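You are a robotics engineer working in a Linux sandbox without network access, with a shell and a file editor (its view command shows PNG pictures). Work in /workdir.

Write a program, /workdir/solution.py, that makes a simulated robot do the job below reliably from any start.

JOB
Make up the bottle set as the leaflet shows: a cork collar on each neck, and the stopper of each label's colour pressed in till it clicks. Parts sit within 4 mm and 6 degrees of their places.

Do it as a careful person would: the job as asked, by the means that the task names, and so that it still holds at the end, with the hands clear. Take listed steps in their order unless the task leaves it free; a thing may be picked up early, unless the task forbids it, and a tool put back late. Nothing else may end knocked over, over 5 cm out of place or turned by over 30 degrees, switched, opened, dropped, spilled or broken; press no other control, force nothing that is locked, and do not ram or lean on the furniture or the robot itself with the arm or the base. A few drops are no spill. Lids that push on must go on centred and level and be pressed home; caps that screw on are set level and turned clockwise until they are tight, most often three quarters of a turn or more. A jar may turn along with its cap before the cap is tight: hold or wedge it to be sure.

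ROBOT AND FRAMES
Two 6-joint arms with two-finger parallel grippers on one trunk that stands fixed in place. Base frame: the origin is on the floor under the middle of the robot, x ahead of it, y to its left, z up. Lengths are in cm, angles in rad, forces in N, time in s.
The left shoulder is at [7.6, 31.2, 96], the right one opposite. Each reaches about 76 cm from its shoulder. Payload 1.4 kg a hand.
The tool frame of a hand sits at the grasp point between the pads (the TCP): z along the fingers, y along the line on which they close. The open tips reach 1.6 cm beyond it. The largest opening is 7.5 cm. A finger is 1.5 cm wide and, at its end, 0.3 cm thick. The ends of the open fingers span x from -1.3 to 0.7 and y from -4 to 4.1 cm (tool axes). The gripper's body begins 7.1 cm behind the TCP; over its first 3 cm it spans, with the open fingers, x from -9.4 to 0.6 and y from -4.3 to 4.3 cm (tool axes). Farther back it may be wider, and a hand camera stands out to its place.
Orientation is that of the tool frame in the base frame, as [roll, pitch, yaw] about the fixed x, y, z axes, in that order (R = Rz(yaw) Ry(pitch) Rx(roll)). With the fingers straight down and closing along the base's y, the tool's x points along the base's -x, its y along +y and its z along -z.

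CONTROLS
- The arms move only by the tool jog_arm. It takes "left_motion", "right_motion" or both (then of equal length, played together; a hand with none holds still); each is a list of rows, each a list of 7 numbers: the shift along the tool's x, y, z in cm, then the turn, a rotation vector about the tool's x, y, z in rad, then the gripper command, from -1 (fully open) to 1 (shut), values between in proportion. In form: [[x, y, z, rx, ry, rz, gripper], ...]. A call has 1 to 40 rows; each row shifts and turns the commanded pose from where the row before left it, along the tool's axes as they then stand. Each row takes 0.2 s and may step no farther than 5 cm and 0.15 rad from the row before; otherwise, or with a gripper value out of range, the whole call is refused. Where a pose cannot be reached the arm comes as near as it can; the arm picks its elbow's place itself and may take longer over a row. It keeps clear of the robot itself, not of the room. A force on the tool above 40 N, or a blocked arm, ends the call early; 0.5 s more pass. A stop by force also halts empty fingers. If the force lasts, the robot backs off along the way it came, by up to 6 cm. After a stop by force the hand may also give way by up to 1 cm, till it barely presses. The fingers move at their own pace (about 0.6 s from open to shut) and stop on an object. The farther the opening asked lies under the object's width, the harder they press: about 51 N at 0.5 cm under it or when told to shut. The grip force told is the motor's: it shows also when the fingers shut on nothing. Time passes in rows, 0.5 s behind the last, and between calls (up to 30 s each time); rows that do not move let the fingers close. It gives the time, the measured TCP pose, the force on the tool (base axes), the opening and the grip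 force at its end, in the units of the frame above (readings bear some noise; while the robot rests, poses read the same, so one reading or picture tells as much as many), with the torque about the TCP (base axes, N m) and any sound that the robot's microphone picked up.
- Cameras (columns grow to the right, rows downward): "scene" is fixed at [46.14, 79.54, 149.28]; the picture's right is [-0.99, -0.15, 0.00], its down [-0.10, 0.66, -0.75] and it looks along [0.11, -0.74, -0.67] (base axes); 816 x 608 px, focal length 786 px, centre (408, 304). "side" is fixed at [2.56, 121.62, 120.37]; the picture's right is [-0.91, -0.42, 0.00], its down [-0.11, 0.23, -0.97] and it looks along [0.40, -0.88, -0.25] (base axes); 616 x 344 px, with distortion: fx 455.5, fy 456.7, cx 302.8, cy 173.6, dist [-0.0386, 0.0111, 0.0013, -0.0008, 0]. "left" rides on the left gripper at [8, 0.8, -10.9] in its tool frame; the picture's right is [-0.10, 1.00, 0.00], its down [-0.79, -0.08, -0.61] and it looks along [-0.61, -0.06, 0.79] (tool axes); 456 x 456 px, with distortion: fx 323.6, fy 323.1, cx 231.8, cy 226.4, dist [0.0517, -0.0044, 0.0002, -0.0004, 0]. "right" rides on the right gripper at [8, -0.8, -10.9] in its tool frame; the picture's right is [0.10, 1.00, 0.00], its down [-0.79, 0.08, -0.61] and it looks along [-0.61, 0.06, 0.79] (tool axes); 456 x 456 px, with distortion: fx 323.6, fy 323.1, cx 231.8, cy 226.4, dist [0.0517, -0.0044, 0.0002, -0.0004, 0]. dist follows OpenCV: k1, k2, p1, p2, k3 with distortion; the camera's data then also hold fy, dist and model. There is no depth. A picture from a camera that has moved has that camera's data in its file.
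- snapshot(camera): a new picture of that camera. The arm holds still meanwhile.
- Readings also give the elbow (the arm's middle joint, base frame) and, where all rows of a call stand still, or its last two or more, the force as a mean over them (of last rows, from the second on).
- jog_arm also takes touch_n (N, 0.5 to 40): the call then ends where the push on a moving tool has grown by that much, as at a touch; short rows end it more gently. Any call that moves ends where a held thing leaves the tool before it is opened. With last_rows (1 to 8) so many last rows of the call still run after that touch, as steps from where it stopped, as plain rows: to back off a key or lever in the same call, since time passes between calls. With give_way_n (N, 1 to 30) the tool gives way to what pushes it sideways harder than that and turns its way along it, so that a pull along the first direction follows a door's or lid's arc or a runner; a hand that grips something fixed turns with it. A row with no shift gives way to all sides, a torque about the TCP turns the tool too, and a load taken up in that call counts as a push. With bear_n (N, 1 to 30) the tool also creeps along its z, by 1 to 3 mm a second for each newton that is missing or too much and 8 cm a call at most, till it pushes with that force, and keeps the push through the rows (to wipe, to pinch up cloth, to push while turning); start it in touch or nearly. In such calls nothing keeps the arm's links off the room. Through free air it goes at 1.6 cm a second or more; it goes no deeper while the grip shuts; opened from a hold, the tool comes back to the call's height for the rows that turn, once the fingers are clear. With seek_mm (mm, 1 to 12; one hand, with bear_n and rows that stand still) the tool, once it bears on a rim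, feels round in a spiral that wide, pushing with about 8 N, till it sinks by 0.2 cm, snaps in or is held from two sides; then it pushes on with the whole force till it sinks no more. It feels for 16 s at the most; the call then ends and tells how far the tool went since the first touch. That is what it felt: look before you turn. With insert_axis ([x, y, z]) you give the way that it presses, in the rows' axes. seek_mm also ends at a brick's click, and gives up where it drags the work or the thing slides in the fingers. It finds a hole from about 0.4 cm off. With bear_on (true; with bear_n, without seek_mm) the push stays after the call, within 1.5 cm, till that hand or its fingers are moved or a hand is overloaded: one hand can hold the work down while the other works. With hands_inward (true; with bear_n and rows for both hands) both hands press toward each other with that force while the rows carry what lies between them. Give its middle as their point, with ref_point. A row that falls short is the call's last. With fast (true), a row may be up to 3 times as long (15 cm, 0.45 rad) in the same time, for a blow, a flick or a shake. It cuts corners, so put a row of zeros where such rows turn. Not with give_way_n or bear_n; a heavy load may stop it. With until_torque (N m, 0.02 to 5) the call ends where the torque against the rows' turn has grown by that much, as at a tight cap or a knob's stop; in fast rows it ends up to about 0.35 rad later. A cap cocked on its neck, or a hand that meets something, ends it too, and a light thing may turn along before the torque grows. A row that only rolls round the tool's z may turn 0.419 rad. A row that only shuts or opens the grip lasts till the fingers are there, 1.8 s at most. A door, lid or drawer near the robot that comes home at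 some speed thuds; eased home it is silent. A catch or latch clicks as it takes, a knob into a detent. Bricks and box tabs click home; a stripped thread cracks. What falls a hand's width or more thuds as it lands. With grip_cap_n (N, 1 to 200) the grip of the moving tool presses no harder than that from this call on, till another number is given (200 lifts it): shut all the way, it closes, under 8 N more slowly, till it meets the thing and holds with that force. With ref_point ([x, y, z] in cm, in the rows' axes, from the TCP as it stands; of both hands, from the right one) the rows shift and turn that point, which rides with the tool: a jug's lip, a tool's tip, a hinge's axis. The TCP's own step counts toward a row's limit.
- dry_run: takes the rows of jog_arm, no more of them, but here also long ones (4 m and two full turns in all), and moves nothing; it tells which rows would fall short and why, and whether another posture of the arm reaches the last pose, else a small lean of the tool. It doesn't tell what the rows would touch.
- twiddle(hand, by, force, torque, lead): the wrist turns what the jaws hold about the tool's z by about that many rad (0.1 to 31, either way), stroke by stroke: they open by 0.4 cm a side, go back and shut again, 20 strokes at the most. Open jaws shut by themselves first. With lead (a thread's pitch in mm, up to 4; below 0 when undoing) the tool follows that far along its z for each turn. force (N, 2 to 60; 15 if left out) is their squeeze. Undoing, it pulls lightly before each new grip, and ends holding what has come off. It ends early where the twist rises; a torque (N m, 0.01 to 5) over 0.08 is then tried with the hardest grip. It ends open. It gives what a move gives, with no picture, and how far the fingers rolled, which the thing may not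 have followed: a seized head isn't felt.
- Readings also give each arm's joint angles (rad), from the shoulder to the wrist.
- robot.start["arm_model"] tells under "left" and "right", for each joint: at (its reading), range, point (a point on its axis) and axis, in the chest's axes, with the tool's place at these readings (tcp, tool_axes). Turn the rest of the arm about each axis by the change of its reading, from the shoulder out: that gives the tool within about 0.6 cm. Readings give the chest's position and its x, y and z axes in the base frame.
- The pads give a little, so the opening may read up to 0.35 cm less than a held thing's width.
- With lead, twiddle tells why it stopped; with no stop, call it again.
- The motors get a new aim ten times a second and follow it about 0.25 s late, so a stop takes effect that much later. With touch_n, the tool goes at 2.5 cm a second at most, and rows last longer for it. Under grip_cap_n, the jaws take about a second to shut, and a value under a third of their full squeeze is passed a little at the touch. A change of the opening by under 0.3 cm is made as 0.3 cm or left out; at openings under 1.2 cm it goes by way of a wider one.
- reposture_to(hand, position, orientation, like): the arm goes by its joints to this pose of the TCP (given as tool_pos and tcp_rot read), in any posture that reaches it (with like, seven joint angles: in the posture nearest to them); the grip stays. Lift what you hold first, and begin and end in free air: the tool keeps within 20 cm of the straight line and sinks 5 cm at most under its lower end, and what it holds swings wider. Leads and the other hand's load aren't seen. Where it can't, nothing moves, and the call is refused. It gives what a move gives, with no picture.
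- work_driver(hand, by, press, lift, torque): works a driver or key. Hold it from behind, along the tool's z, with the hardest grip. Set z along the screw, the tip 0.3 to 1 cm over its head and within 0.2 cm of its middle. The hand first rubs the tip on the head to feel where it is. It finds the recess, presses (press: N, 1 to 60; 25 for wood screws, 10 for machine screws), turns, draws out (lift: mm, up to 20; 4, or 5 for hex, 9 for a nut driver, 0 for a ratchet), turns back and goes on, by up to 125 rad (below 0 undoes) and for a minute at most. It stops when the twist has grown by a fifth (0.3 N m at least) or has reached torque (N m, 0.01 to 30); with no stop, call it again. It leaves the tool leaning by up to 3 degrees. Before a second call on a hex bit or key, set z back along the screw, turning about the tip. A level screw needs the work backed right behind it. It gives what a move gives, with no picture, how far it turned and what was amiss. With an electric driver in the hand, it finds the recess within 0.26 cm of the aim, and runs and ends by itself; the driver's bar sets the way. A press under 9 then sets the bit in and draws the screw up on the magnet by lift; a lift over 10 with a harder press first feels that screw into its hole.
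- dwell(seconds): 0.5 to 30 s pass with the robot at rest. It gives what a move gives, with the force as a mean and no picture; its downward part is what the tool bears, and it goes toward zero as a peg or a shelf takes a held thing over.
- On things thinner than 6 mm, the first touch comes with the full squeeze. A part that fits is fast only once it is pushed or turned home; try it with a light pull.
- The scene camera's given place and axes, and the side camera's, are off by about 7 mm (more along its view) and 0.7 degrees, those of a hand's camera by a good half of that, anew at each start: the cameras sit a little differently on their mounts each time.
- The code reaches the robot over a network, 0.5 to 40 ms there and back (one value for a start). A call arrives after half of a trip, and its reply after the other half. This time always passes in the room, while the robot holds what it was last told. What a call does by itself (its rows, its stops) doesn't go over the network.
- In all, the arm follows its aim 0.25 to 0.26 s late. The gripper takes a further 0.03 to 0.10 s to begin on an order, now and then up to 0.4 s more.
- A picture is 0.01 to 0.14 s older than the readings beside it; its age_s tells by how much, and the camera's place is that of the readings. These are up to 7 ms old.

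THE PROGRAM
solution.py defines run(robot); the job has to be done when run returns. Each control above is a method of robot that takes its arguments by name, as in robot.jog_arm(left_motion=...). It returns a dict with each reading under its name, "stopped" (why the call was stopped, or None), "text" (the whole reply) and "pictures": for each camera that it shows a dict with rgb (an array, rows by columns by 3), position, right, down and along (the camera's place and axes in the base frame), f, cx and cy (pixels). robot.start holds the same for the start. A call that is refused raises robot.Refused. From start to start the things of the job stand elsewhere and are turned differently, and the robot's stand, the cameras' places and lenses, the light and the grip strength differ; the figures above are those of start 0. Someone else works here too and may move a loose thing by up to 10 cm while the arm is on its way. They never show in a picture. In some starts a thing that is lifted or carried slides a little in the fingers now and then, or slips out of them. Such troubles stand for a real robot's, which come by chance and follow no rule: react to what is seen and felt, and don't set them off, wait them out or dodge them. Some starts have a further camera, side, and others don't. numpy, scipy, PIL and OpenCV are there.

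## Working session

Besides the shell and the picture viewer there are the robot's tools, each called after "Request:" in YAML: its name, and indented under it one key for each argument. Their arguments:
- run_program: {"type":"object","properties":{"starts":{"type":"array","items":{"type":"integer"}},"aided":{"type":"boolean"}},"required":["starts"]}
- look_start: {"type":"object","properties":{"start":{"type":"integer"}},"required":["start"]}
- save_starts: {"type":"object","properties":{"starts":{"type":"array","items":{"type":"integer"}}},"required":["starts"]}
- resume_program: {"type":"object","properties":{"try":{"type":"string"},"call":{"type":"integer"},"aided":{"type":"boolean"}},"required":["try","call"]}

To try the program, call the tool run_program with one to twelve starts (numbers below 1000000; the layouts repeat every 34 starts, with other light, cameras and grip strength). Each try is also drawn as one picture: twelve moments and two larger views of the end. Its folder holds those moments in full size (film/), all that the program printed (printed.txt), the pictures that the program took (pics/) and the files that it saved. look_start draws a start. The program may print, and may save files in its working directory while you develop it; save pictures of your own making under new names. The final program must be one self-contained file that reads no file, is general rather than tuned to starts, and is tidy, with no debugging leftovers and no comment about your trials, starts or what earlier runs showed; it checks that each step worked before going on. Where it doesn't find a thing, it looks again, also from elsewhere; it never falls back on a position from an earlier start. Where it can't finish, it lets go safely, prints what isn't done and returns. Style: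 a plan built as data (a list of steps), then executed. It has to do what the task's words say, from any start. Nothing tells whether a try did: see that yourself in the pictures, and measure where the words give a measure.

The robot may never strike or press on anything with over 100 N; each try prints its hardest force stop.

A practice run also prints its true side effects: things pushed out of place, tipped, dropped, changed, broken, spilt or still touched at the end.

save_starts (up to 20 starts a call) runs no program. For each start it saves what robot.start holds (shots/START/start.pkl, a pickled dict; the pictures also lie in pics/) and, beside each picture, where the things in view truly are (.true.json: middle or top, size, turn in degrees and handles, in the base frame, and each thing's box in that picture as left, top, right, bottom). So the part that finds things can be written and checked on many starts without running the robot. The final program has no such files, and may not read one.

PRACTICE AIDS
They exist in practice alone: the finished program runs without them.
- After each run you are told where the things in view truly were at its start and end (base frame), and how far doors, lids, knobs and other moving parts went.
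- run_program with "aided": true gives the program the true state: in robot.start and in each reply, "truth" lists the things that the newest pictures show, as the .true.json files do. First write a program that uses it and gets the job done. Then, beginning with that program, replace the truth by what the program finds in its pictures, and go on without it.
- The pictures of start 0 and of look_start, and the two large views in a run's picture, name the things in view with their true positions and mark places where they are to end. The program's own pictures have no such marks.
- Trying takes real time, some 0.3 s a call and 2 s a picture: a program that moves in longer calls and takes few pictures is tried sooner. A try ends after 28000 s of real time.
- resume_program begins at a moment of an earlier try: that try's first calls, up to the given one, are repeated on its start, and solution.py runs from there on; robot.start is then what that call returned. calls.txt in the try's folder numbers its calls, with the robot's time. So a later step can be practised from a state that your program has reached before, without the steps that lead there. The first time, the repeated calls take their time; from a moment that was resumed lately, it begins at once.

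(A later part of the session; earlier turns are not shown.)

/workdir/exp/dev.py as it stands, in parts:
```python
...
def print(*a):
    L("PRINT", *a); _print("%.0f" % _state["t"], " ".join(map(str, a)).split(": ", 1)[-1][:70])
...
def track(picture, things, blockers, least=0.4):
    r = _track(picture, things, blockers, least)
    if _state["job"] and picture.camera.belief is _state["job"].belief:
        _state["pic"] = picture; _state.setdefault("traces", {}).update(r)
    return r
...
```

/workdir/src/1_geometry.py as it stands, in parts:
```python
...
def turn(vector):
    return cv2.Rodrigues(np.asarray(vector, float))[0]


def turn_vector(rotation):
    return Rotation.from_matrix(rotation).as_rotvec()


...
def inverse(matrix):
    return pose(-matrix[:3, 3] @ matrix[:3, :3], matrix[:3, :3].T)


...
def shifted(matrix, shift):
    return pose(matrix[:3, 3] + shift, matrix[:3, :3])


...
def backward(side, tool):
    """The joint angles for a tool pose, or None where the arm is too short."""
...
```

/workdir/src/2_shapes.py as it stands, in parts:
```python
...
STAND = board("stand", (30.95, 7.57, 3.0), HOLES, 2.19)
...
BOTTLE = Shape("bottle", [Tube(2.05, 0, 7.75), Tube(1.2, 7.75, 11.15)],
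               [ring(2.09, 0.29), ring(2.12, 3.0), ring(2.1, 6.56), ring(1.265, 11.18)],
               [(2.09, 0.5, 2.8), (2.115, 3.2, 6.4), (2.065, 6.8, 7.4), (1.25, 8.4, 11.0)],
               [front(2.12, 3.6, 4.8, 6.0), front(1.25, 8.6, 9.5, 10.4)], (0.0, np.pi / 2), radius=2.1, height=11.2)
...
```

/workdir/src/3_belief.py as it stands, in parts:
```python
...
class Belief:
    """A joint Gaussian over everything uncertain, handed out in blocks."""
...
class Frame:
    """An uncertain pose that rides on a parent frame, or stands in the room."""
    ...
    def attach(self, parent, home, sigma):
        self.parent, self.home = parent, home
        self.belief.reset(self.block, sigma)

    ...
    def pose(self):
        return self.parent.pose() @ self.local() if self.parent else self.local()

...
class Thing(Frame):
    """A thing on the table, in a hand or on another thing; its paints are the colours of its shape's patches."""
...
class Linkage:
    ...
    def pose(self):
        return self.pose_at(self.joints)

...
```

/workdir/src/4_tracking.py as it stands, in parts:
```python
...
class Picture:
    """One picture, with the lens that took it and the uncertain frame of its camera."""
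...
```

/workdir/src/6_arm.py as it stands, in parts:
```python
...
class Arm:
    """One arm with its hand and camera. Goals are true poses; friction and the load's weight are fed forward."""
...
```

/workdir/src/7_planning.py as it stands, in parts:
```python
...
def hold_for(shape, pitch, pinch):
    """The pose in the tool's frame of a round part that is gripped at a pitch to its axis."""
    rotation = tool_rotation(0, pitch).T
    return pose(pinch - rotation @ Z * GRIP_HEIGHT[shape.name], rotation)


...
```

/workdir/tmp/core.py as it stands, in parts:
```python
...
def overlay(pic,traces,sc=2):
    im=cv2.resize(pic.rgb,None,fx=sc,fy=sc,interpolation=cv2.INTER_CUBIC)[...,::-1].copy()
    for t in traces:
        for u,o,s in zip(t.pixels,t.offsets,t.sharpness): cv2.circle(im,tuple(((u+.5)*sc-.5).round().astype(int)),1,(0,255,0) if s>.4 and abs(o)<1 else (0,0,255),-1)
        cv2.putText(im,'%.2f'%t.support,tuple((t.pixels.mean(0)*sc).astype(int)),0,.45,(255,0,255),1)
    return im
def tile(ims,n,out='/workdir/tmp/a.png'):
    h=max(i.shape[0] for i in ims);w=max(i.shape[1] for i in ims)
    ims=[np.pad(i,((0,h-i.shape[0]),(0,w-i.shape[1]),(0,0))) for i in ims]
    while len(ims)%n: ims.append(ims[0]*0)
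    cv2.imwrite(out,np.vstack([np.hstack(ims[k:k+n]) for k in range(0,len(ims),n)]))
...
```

```bash
cd /workdir && export OMP_NUM_THREADS=1 OPENBLAS_NUM_THREADS=1; cat > tmp/t8.py <<'EOF'
exec(open('/workdir/tmp/core.py').read())
import json,os
from PIL import Image
d='/workdir/runs/019_start17/pics/'
ims=[]
mount=pose((8.0,0.78,-10.9), Rotation.from_matrix(Arm.LENS_AXES).as_matrix())
ks=sorted(int(f[:3]) for f in os.listdir(d) if f.endswith('left.png'))
for k in [k for k in ks if 55<=k<=200]:
    j=json.load(open(d+'%03d_left.json'%k)); j['rgb']=np.array(Image.open(d+'%03d_left.png'%k).convert('RGB'))
    nominal=pose(j['position'],Rotation.from_matrix(np.c_[j['right'],j['down'],j['along']]).as_matrix())
    tool=nominal@inverse(mount); q=backward(1,tool)
    if q[2]>1.0: continue
    b=Belief(); cam=Frame(b,None,shifted(pose(nominal[:3,3],turn((0,.055,-.02))@nominal[:3,:3]),(.4,.5,-.3)),[.6]*3+[.02]*3); st=Thing(b,STAND); st.attach(None,pose((61.0,24.4,74),turn(Z*np.radians(78))),np.zeros(6)+1e-3)
    bo=Thing(b,BOTTLE); bo.attach(None,cam.pose()@inverse(mount)@hold_for(BOTTLE,.42,np.array([.45,0,1])),np.zeros(6))
    pic=Picture(j,cam)
    r=track(pic,[st],[st,bo],0.1)
    e=cam.pose(); sd=np.sqrt(np.diag(b.cov)[:6])
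    print(k,'q',q.round(2),'sup %.2f'%(r[st].support if r else -1),(e[:3,3]-nominal[:3,3]).round(2),np.degrees(turn_vector(e[:3,:3]@nominal[:3,:3].T)).round(1),'sd',sd[:3].round(2),np.degrees(sd[3:]).round(1))
    if k in (59,61): ims.append(overlay(pic,r.values(),1.4))
tile(ims,2)
EOF
python3 tmp/t8.py; cat runs/019_start17/pics/061_left.json
```

```text
59 q [-0.09  0.76  0.84  1.07  1.61  0.06] sup 0.96 [ 0.45  0.52 -0.2 ] [-0.9  3.3 -1.5] sd [0.17 0.19 0.16] [0.3 0.3 0.2]
61 q [-0.1   1.16  0.55  0.99  1.6   0.06] sup 0.81 [-0.37  0.29 -0.76] [-0.7  4.3 -1. ] sd [0.08 0.11 0.08] [0.2 0.2 0.2]
75 q [-0.09  1.16  0.55  1.    1.6   0.06] sup 0.79 [-0.39  0.63 -0.77] [-0.6  4.2 -0.8] sd [0.07 0.1  0.08] [0.2 0.2 0.2]
88 q [-0.09  1.16  0.55  0.99  1.6   0.06] sup 0.81 [-0.31  0.38 -0.77] [-0.7  4.3 -1.2] sd [0.07 0.1  0.08] [0.2 0.2 0.2]
98 q [-0.09  1.18  0.5   1.02  1.6   0.06] sup 0.83 [-0.45  0.63 -0.83] [-0.6  4.4 -0.9] sd [0.07 0.11 0.08] [0.2 0.2 0.2]
108 q [-0.09  1.15  0.57  0.99  1.6   0.06] sup 0.84 [-0.31  0.63 -0.73] [-0.7  4.3 -0.9] sd [0.07 0.11 0.08] [0.2 0.2 0.2]
115 q [-0.09  1.15  0.58  0.97  1.6   0.06] sup 0.82 [-0.29  0.56 -0.71] [-0.7  4.2 -1. ] sd [0.07 0.1  0.08] [0.2 0.2 0.2]
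153 q [-0.16  0.74  0.87  1.06  1.44 -0.31] sup 0.97 [ 0.83  0.43 -0.19] [-1.   3.3 -1.2] sd [0.13 0.16 0.15] [0.2 0.2 0.2]
155 q [-0.12  1.05  0.81  0.81  1.45 -0.27] sup 0.87 [ 0.42  0.56 -0.34] [-0.8  3.7 -1.1] sd [0.08 0.1  0.08] [0.2 0.2 0.2]
165 q [-0.11  1.03  0.82  0.8   1.45 -0.28] sup 0.86 [ 0.47  0.54 -0.53] [-0.8  3.8 -1. ] sd [0.08 0.1  0.08] [0.2 0.2 0.2]
175 q [-0.16  0.77  0.81  1.08  1.43 -0.31] sup 0.90 [ 0.89  0.42 -0.45] [-1.   3.4 -1.5] sd [0.13 0.15 0.15] [0.2 0.2 0.2]
190 q [0.15 0.79 0.79 1.2  1.88 0.79] sup 0.69 [-0.09  1.12 -0.19] [ 0.   3.6 -1.5] sd [0.17 0.15 0.2 ] [0.3 0.4 0.2]
192 q [0.08 1.   0.89 0.86 1.86 0.71] sup 0.65 [0.38 0.94 0.6 ] [-0.9  6.2 -2. ] sd [0.07 0.07 0.09] [0.2 0.2 0.2]
{"position": [51.43, 34.89, 92.05], "right": [-0.0752, 0.9963, 0.0414], "down": [0.4538, -0.0028, 0.8911], "along": [0.8879, 0.0858, -0.4519], "f": 323.6, "cx": 231.8, "cy": 226.4, "fy": 323.1, "dist": [0.0517, -0.0044, 0.0002, -0.0004, 0], "model": "radial", "age_s": 0.037}
```

View /workdir/tmp/a.png

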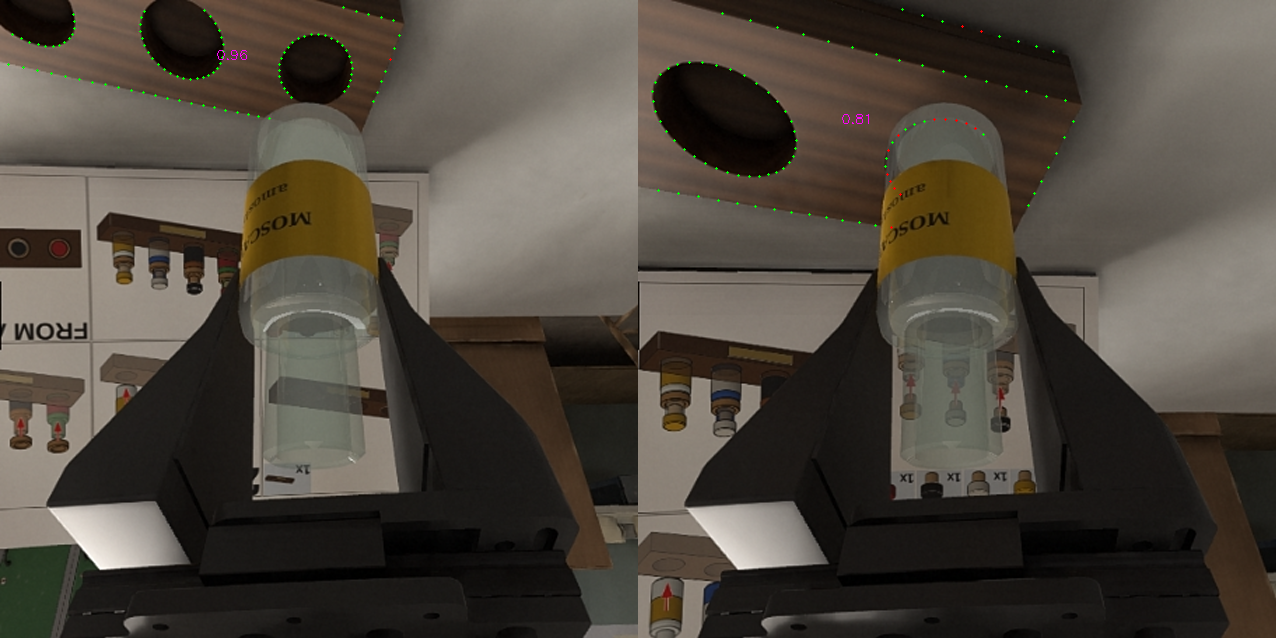

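```bash
cd /workdir && ls && wc -l src/*.py exp/dev.py && cat build.sh
```

```text
__pycache__
build.sh
exp
pics
runs
shots
solution.py
src
start0
tmp
  141 src/1_geometry.py
  171 src/2_shapes.py
  136 src/3_belief.py
  243 src/4_tracking.py
  143 src/5_finding.py
  219 src/6_arm.py
  221 src/7_planning.py
  143 src/8_scene.py
  388 src/9_job.py
   81 exp/dev.py
 1886 total
#!/bin/bash
cd /workdir; cat src/[0-9]_*.py "$@" > solution.py; python3 -m py_compile solution.py && wc -l solution.py
```

```bash
cd /workdir && cat src/1_geometry.py src/2_shapes.py src/3_belief.py
```

```text
"""Makes up the bottle set: bottles into the stand, a collar on each neck, the stoppers pressed home.

One Gaussian belief holds the errors of both arms and all cameras together with the poses of the
things. Every picture refines it by fitting the outlines of the things to the edges that it shows.
Lengths are in cm, angles in rad, and poses are 4 x 4 matrices.
"""
import copy
import itertools
from dataclasses import dataclass, field

import cv2
import numpy as np
from scipy.linalg import block_diag
from scipy.spatial import ConvexHull
from scipy.spatial.transform import Rotation

# ------------------------------------------------------------------ geometry

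X, Y, Z = np.eye(3)
TABLE_HEIGHT = 74.0
SIDES = {"left": 1, "right": -1}
JOINT_LOW = np.array([-2.583, -1.536, 0.035, -1.536, 0.035, -2.059])
JOINT_HIGH = np.array([3.019, 2.059, 3.054, 1.536, 3.107, 2.059])
FINGERS_DOWN = np.diag([-1.0, 1.0, -1.0])
HALF_TURN = np.diag([-1.0, -1.0, 1.0, 1.0])
FULL_OPENING = 7.5


class Setback(Exception):
    """A step did not work out; the message says how."""


class Obstruction(Setback):
    """An arm could not go the way that was chosen for it."""


def turn(vector):
    return cv2.Rodrigues(np.asarray(vector, float))[0]


def turn_vector(rotation):
    return Rotation.from_matrix(rotation).as_rotvec()


def pose(position=(0, 0, 0), rotation=np.eye(3)):
    matrix = np.eye(4)
    matrix[:3, :3], matrix[:3, 3] = rotation, position
    return matrix


def inverse(matrix):
    return pose(-matrix[:3, 3] @ matrix[:3, :3], matrix[:3, :3].T)


def carry(matrix, points):
    return np.asarray(points) @ matrix[:3, :3].T + matrix[:3, 3]


def shifted(matrix, shift):
    return pose(matrix[:3, 3] + shift, matrix[:3, :3])


def length(vectors):
    return np.linalg.norm(vectors, axis=-1)


def unit(vectors):
    return vectors / (length(vectors)[..., None] + 1e-12)


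def skew(v):
    return np.array([[0, -v[2], v[1]], [v[2], 0, -v[0]], [-v[1], v[0], 0]])


def twists(point, axes):
    """Motions about the origin for shifts along three axes, then turns about them through a point."""
    return np.block([[axes, skew(point) @ axes], [np.zeros((3, 3)), axes]])


def twists_at(point, motions):
    """Restates motions about the origin as the shift of a point and the turn about it."""
    return np.vstack([motions[:3] - skew(point) @ motions[3:], motions[3:]])


def tool_rotation(heading, pitch):
    """Fingers down, then raised by the pitch toward the heading."""
    return turn(Z * heading) @ turn(-Y * pitch) @ FINGERS_DOWN


def arm_root(side):
    return np.array([6.0, 30.0 * side, 92.0])


def forward(side, joints):
    """The tool's pose, and a point and the direction of each joint's axis."""
    axes = (-side * Z, Y, Y, Y, side * Z, -side * X)
    links = ((2, 0, 4), (0, 0, 26.4), (24.5, 0, 6), (7.4, 0, 0), (3.5, 0, 0), (13.13, 0, -4.4))
    angles = joints - np.array([0, 0, 1, 0, 1, 0]) * np.pi / 2
    position, rotation, points, directions = arm_root(side), np.eye(3), [], []
    for axis, link, angle in zip(axes, links, angles):
        points.append(position)
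        directions.append(rotation @ axis)
        rotation = rotation @ turn(axis * angle)
        position = position + rotation @ link
    return pose(position, rotation @ turn(Y * np.pi / 2)), np.array(points), np.array(directions)


def backward(side, tool):
    """The joint angles for a tool pose, or None where the arm is too short."""
    wrist = carry(tool, (-4.4, 0, -16.63)) - arm_root(side) - 4 * Z
    swing = np.arctan2(wrist[1], wrist[0])
    local = turn(-Z * swing) @ tool[:3, :3]
    pitch, yaw = np.arctan2(-local[2, 2], local[0, 2]), np.arcsin(np.clip(local[1, 2], -1, 1))
    out, up = np.hypot(*wrist[:2]) - 2 - 7.4 * np.cos(pitch), wrist[2] + 7.4 * np.sin(pitch)
    upper, fore = 26.4, np.hypot(24.5, 6)
    cosine = (out ** 2 + up ** 2 - upper ** 2 - fore ** 2) / (2 * upper * fore)
    if abs(cosine) > 1:
        return None
    bend = np.arccos(cosine)
    shoulder = np.arctan2(out, up) - np.arctan2(fore * np.sin(bend), upper + fore * cosine)
    elbow = bend + np.arctan2(6, 24.5)
    rest = (turn(Y * pitch) @ turn(Z * yaw)).T @ local[:, 1]
    return np.array([-side * swing, shoulder, elbow, pitch - shoulder - elbow + np.pi / 2,
                     np.pi / 2 + side * yaw, -side * np.arctan2(rest[2], rest[1])])


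def joint_margin(joints):
    return min((joints - JOINT_LOW).min(), (JOINT_HIGH - joints).min())


def gravity_torques(tool, points, directions):
    """Rough torques (N m) of the links' weights about the joints."""
    masses = ((points[1:3].mean(0), 1.4), (points[2:4].mean(0), 1.0), (points[4], 0.45),
              (points[5], 0.4), (carry(tool, (-4, 0, -9)), 0.7))
    torques = np.zeros(6)
    for last, (centre, mass) in enumerate(masses, 2):
        lever = centre - points[:last]
        torques[:last] += 0.0981 * mass * (lever[:, 0] * directions[:last, 1] - lever[:, 1] * directions[:last, 0])
    return torques


# ------------------------------------------------------------------ shapes

@dataclass
class Tube:
    """A cylinder about the z axis, with or without a bore."""
    radius: float
    low: float
    high: float
    bore: float = 0.0

    def depth(self, origins, rays, grow):
        """The share of each ray that runs inside."""
        def wall(radius):
            square = (rays[:, :2] ** 2).sum(1) + 1e-12
            middle = -(origins[:, :2] * rays[:, :2]).sum(1) / square
            half = np.sqrt(np.maximum(middle ** 2 - ((origins[:, :2] ** 2).sum(1) - radius ** 2) / square, 0))
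            return middle - half, middle + half

        low, high = (self.low - grow - origins[:, 2]) / rays[:, 2], (self.high + grow - origins[:, 2]) / rays[:, 2]
        enter, leave = wall(self.radius + grow)
        enter = np.maximum(np.maximum(enter, np.minimum(low, high)), 0)
        leave = np.minimum(np.minimum(leave, np.maximum(low, high)), 1)
        if not self.bore:
            return leave - enter
        bore_enter, bore_leave = wall(self.bore - grow)
        return leave - enter - np.maximum(np.minimum(leave, bore_leave) - np.maximum(enter, bore_enter), 0)

    def distance(self, points):
        out = np.hypot(points[..., 0], points[..., 1]) - self.radius
        up = np.maximum(self.low - points[..., 2], points[..., 2] - self.high)
        return np.hypot(np.maximum(out, 0), np.maximum(up, 0)) + np.minimum(np.maximum(out, up), 0)


class Hull:
    """The convex body around some corners."""

    def __init__(self, corners):
        self.planes = np.unique(ConvexHull(np.array(list(corners), float)).equations.round(6), axis=0)

    def depth(self, origins, rays, grow):
        """The share of each ray that runs inside."""
        slope = rays @ self.planes[:, :3].T + 1e-12
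        hits = (grow - self.planes[:, 3] - origins @ self.planes[:, :3].T) / slope
        return np.where(slope > 0, hits, 1).min(1).clip(max=1) - np.where(slope < 0, hits, 0).max(1).clip(0)

    def distance(self, points):
        return (points @ self.planes[:, :3].T + self.planes[:, 3]).max(-1)


def ring(radius, height, centre=0.0, count=36):
    """Points on a level circle, and the steps from each to the next."""
    angles = np.arange(count) * 2 * np.pi / count
    spokes = radius * np.c_[np.cos(angles), np.sin(angles), np.zeros(count)]
    return spokes + (centre, 0, height), np.cross(Z, spokes) * 2 * np.pi / count


def line(start, end, spacing=0.7):
    """Points on a straight line, and the steps from each to the next."""
    span = np.subtract(end, start)
    count = max(1, round(length(span) / spacing))
    return start + np.outer(np.arange(count) + 0.5, span / count), np.tile(span / count, (count, 1))


def front(radius, *heights):
    """Points on the side of a round part that faces along x."""
    return np.array([(radius * np.cos(angle), radius * np.sin(angle), z) for angle in (-0.8, 0, 0.8) for z in heights])


@dataclass(eq=False)
class Shape:
    """What a thing fills, the edges that it shows, its patches of one colour, and the tilts that it can rest at.

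    Walls are the flanks of its round parts.
    """
    name: str
    solids: list
    edges: list = field(default_factory=list)
    walls: list = field(default_factory=list)
    patches: list = field(default_factory=list)
    tilts: tuple = (0.0,)
    radius: float = 0.0
    height: float = 0.0

    def outline(self, eye):
        pieces = list(self.edges)
        for (radius, low, high), sign in itertools.product(self.walls, (1, -1)):
            angle = np.arctan2(eye[1], eye[0]) + sign * np.arccos(radius / max(radius, np.hypot(*eye[:2])))
            flank = radius * np.array([np.cos(angle), np.sin(angle), 0])
            pieces.append(line(flank + Z * low, flank + Z * high, 0.3))
        return tuple(np.vstack(part) for part in zip(*pieces))

    def hides(self, points, eye, grow=0.0):
        rays = eye - points + 1e-9
        return np.max([solid.depth(points, rays, grow) for solid in self.solids], 0) * length(rays) > 0.15

    def distance(self, points):
        return np.min([solid.distance(points) for solid in self.solids], 0)

    def resting(self, tilt, heading, place=(0.0, 0.0)):
        """The pose on the table, tilted toward a heading, with the middle over a place."""
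        rotation = turn(Z * heading) @ turn(Y * tilt)
        middle = rotation @ Z * self.height / 2
        lowest = min((points @ rotation[2]).min() for points, _ in self.edges) if tilt else 0.0
        return pose((place[0] - middle[0], place[1] - middle[1], TABLE_HEIGHT - lowest), rotation)


def board(name, size, holes, hole_radius):
    """A block with a row of holes along its x axis."""
    x, y, top = size[0] / 2, size[1] / 2, size[2]
    edges = [ring(hole_radius, top, centre) for centre in holes]
    for sign, z in itertools.product((1, -1), (0.05, top)):
        edges += [line((0.3 - x, sign * y, z), (x - 0.3, sign * y, z)), line((sign * x, 0.3 - y, z), (sign * x, y - 0.3, z))]
    between = np.r_[holes, holes[-1] - holes[0] + holes[1]] - (holes[1] - holes[0]) / 2
    patches = [np.array([(u, v, top) for u in between.clip(1 - x, x - 1) for v in (0.9 - y, 0, y - 0.9)]),
               np.array([(u, v, top) for u in holes for v in (-0.3 * hole_radius, 0.3 * hole_radius)]),
               np.array([(u, v, 0) for u in holes for v in (-y - 3, y + 3)] + [(-x - 3, 0, 0), (x + 3, 0, 0)])]
    return Shape(name, [Hull(itertools.product((-x, x), (-y, y), (0, top)))], edges, [], patches,
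                 radius=np.hypot(x, y), height=top)


def leaflet():
    """The leaning board, known by its outline and its dark drawings of the stand; the origin is mid front foot."""
    def face(*spots):
        return np.array([(across, 0.495 * up - 0.03, 0.869 * up) for across, up in spots])

    frames = ((-21, 21, 0.1, 30.5), (7.55, 19.85, 5.35, 8.3))
    edges = [line(a, b, 1.0) for left, right, low, high in frames
             for a, b in itertools.pairwise(face((left, low), (right, low), (right, high), (left, high), (left, low)))]
    drawings = face((10.6, 6), (10.6, 7.6), (13.6, 6), (13.6, 7.6), (16.6, 6), (16.6, 7.6), (-4.5, 6.3), (3, 5.2), (5, 5))
    paper = face((-3, 2.5), (3, 2.5), (10, 3.5), (17, 3.5), (10, 10.3), (17, 10.3), (-3, 12.7), (3, 12.7), (-15, 1.5))
    body = Hull((x, y, z) for x in (-21, 21) for y, z in ((0, 0), (19.3, 0), (15.1, 26.5)))
    return Shape("leaflet", [body], edges, [], [drawings, paper], radius=29.0, height=26.5)


def gripper(opening):
    """The hand in the tool's frame; its edges are those that its own camera sees of the fingers."""
    half = opening / 2
    solids, edges = [Hull(itertools.product((-9.4, 0.7), (-8, 8), (-10, -6.2)))], []
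    for sign in (1, -1):
        def finger(*corners):
            return [(x, sign * (half + y), z) for x, y, z in corners]

        tip = finger((0.7, 0, 1.3), (0.7, 0.25, 1.3), (-0.5, 0, 1.6), (-0.5, 0.25, 1.6))
        waist = finger((0.7, 0, -1.3), (0.7, 0.66, -1.3), (-2.7, 0, -1.3), (-2.7, 0.5, -1.3))
        root = finger((0.7, 0, -7.1), (0.7, 3.1, -7.1), (-7, 0, -7.1), (-7, 2, -7.1))
        solids += [Hull(tip + waist), Hull(waist + root)]
        inner = finger((-0.984, 0, 1), (-1.846, 0, 0), (-3.663, 0, -3), (-4.453, 0, -4))
        outer = finger((0.7, 0.253, 1), (0.7, 0.66, -1.3), (0.7, 2.211, -5))
        edges += [line(a, b, 0.25) for edge in (inner, outer) for a, b in itertools.pairwise(edge)]
    return Shape("gripper", solids, edges)


HOLES = (-11.4, -3.8, 3.8, 11.4)
STAND = board("stand", (30.95, 7.57, 3.0), HOLES, 2.19)
HOLDER = board("holder", (24.4, 4.78, 2.4), (-9.3, -3.1, 3.1, 9.3), 1.05)
LEAFLET = leaflet()
TRUNK = Shape("trunk", [Hull(itertools.product((-5, 18), (-44, 44), (80, 87.5))), Tube(4.0, 86, 160)], radius=50.0)
BOTTLE = Shape("bottle", [Tube(2.05, 0, 7.75), Tube(1.2, 7.75, 11.15)],
               [ring(2.09, 0.29), ring(2.12, 3.0), ring(2.1, 6.56), ring(1.265, 11.18)],
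               [(2.09, 0.5, 2.8), (2.115, 3.2, 6.4), (2.065, 6.8, 7.4), (1.25, 8.4, 11.0)],
               [front(2.12, 3.6, 4.8, 6.0), front(1.25, 8.6, 9.5, 10.4)], (0.0, np.pi / 2), radius=2.1, height=11.2)
COLLAR = Shape("collar", [Tube(2.02, 0.1, 1.22, bore=1.4)],
               [ring(2.05, 0.12), ring(2.04, 1.24), ring(1.37, 1.24), ring(1.4, 0.07)], [(2.05, 0.2, 1.1)],
               [np.vstack([ring(1.7, 1.3, count=8)[0], front(2.05, 0.7)])], (0.0, np.pi / 2), radius=2.05, height=1.3)
STOPPER = Shape("stopper", [Tube(0.9, 0.1, 2.0), Tube(1.47, 2.0, 3.35)],
                [ring(0.925, 0.17, count=24), ring(1.5, 1.88), ring(1.45, 3.4)],
                [(0.94, 0.3, 1.75), (1.555, 2.15, 3.15)],
                [np.vstack([ring(0.9, 3.4, count=4)[0], front(1.56, 2.4, 3.0)]), front(0.94, 0.4, 0.8)],
                (0.0, 1.24, np.pi), radius=1.56, height=3.4)


# ------------------------------------------------------------------ belief

class Belief:
    """A joint Gaussian over everything uncertain, handed out in blocks."""

    def __init__(self):
        self.mean, self.cov = np.zeros(0), np.zeros((0, 0))

    def claim(self, sigma, mean=0.0):
        block = slice(len(self.mean), len(self.mean) + len(sigma))
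        self.mean = np.r_[self.mean, np.zeros(len(sigma)) + mean]
        self.cov = block_diag(self.cov, np.diag(np.square(sigma)))
        return block

    def reset(self, block, sigma):
        self.mean[block] = 0
        self.cov[block, :] = self.cov[:, block] = 0
        self.loosen(block, sigma)

    def loosen(self, block, sigma):
        """Adds doubt: sigma is one figure for each number, or a matrix with a column for each cause."""
        causes = np.diag(sigma) if np.ndim(sigma) == 1 else sigma
        self.cov[block, block] += causes @ causes.T


class Frame:
    """An uncertain pose that rides on a parent frame, or stands in the room."""

    def __init__(self, belief, parent=None, home=np.eye(4), sigma=np.zeros(6)):
        self.belief, self.parent, self.home = belief, parent, home
        self.block = belief.claim(sigma)

    def attach(self, parent, home, sigma):
        self.parent, self.home = parent, home
        self.belief.reset(self.block, sigma)

    def local(self):
        error = self.belief.mean[self.block]
        return pose(self.home[:3, 3] + error[:3], turn(error[3:]) @ self.home[:3, :3])

    def pose(self):
        return self.parent.pose() @ self.local() if self.parent else self.local()

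    def position(self):
        return self.pose()[:3, 3]

    def motions(self):
        """How the frame moves with each number of the belief."""
        motions = self.parent.motions() if self.parent else np.zeros((6, len(self.belief.mean)))
        motions[:, self.block] += twists(self.position(), self.parent.pose()[:3, :3] if self.parent else np.eye(3))
        return motions


class Thing(Frame):
    """A thing on the table, in a hand or on another thing; its paints are the colours of its shape's patches."""

    def __init__(self, belief, shape, colour="", paints=()):
        super().__init__(belief)
        self.shape, self.paints, self.name = shape, paints, f"{colour} {shape.name}".strip()
        self.rivals, self.sightings, self.missed = [], 0, False

    def rides(self, other):
        return self.parent is other or (isinstance(self.parent, Thing) and self.parent.rides(other))

    def middle(self):
        return carry(self.pose(), Z * self.shape.height / 2)


class Linkage:
    """Where an arm's tool truly is, given what its motors read.

    The errors are those of the arm's root, and for each joint an offset, a yield under the arm's
    weight, play toward the side that it is pushed to, and a remainder that is new after each move.
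    An offset that bends the wrist goes with a shift of the root, which leaves the fingertips in place.
    """
    ROOT = (0, 0, -0.2, 0, -0.0165, 0), (0.25, 0.35, 0.15, 0.004, 0.006, 0.005)
    OFFSET = (0.004, 0.003, 0.002, 0, 0, 0), (0.006, 0.005, 0.005, 0.005, 0.03, 0.05)
    BENT_WRIST = (1.3, 0, -0.24, 0, 0, 0, 0, 0, 0, 0.054, 0, 0)
    YIELD = (0, 0.0008, 0.0004, 0.0045, 0.016, 0), (0, 0.0003, 0.0006, 0.002, 0.007, 0.004)
    PLAY = (-0.0029, -0.00065, -0.0003, -0.0005, -0.0014, -0.0009), (0.0008,) * 6
    REMAINDER = (0.0008, 0.0007, 0.0008, 0.0012, 0.0012, 0.0012)

    def __init__(self, belief, side):
        self.belief, self.side = belief, side
        self.root = Frame(belief, None, pose(arm_root(side) + self.ROOT[0][:3], turn(self.ROOT[0][3:])), self.ROOT[1])
        self.terms = [belief.claim(sigma, mean) for mean, sigma in (self.OFFSET, self.YIELD, self.PLAY)]
        self.terms.append(belief.claim(self.REMAINDER))
        belief.loosen(slice(self.root.block.start, self.terms[0].stop), np.c_[list(self.BENT_WRIST)])
        self.joints = self.factors = None

    def observe(self, joints, pushed):
        if self.joints is not None and np.abs(joints - self.joints).max() > 0.001:
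            self.belief.reset(self.terms[-1], self.REMAINDER)
        self.joints, self.factors = joints, self.factors_at(joints, pushed)

    def doubt(self):
        """Takes back some of what has been learned about the joints."""
        self.belief.loosen(self.terms[0], (0.005, 0.005, 0.005, 0.012, 0.015, 0.02))
        self.belief.loosen(self.terms[1], (0, 0, 0, 0.003, 0.01, 0.02))

    def factors_at(self, joints, pushed):
        return 1.0, gravity_torques(*forward(self.side, joints)), pushed, 1.0

    def errors(self, factors):
        return sum(self.belief.mean[term] * factor for term, factor in zip(self.terms, factors))

    def mounting(self):
        return self.root.pose() @ pose(-arm_root(self.side))

    def pose_at(self, joints):
        return self.mounting() @ forward(self.side, joints + self.errors(self.factors))[0]

    def pose(self):
        return self.pose_at(self.joints)

    def joint_motions(self):
        _, points, directions = forward(self.side, self.joints + self.errors(self.factors))
        mounting = self.mounting()
        directions = directions @ mounting[:3, :3].T
        return np.vstack([np.cross(carry(mounting, points), directions).T, directions.T])

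    def motions(self):
        motions, by_joint = self.root.motions(), self.joint_motions()
        for term, factor in zip(self.terms, self.factors):
            motions[:, term] += by_joint * factor
        return motions

    def solve(self, tool, pushed=None):
        """What the motors must read for the tool to be there; rough unless the joints' push is given."""
        joints = backward(self.side, inverse(self.mounting()) @ tool)
        if joints is None:
            return None
        readings = joints - self.errors((*self.factors[:2], 0, 0))
        return readings if pushed is None else joints - self.errors(self.factors_at(readings, pushed)[:3])
```

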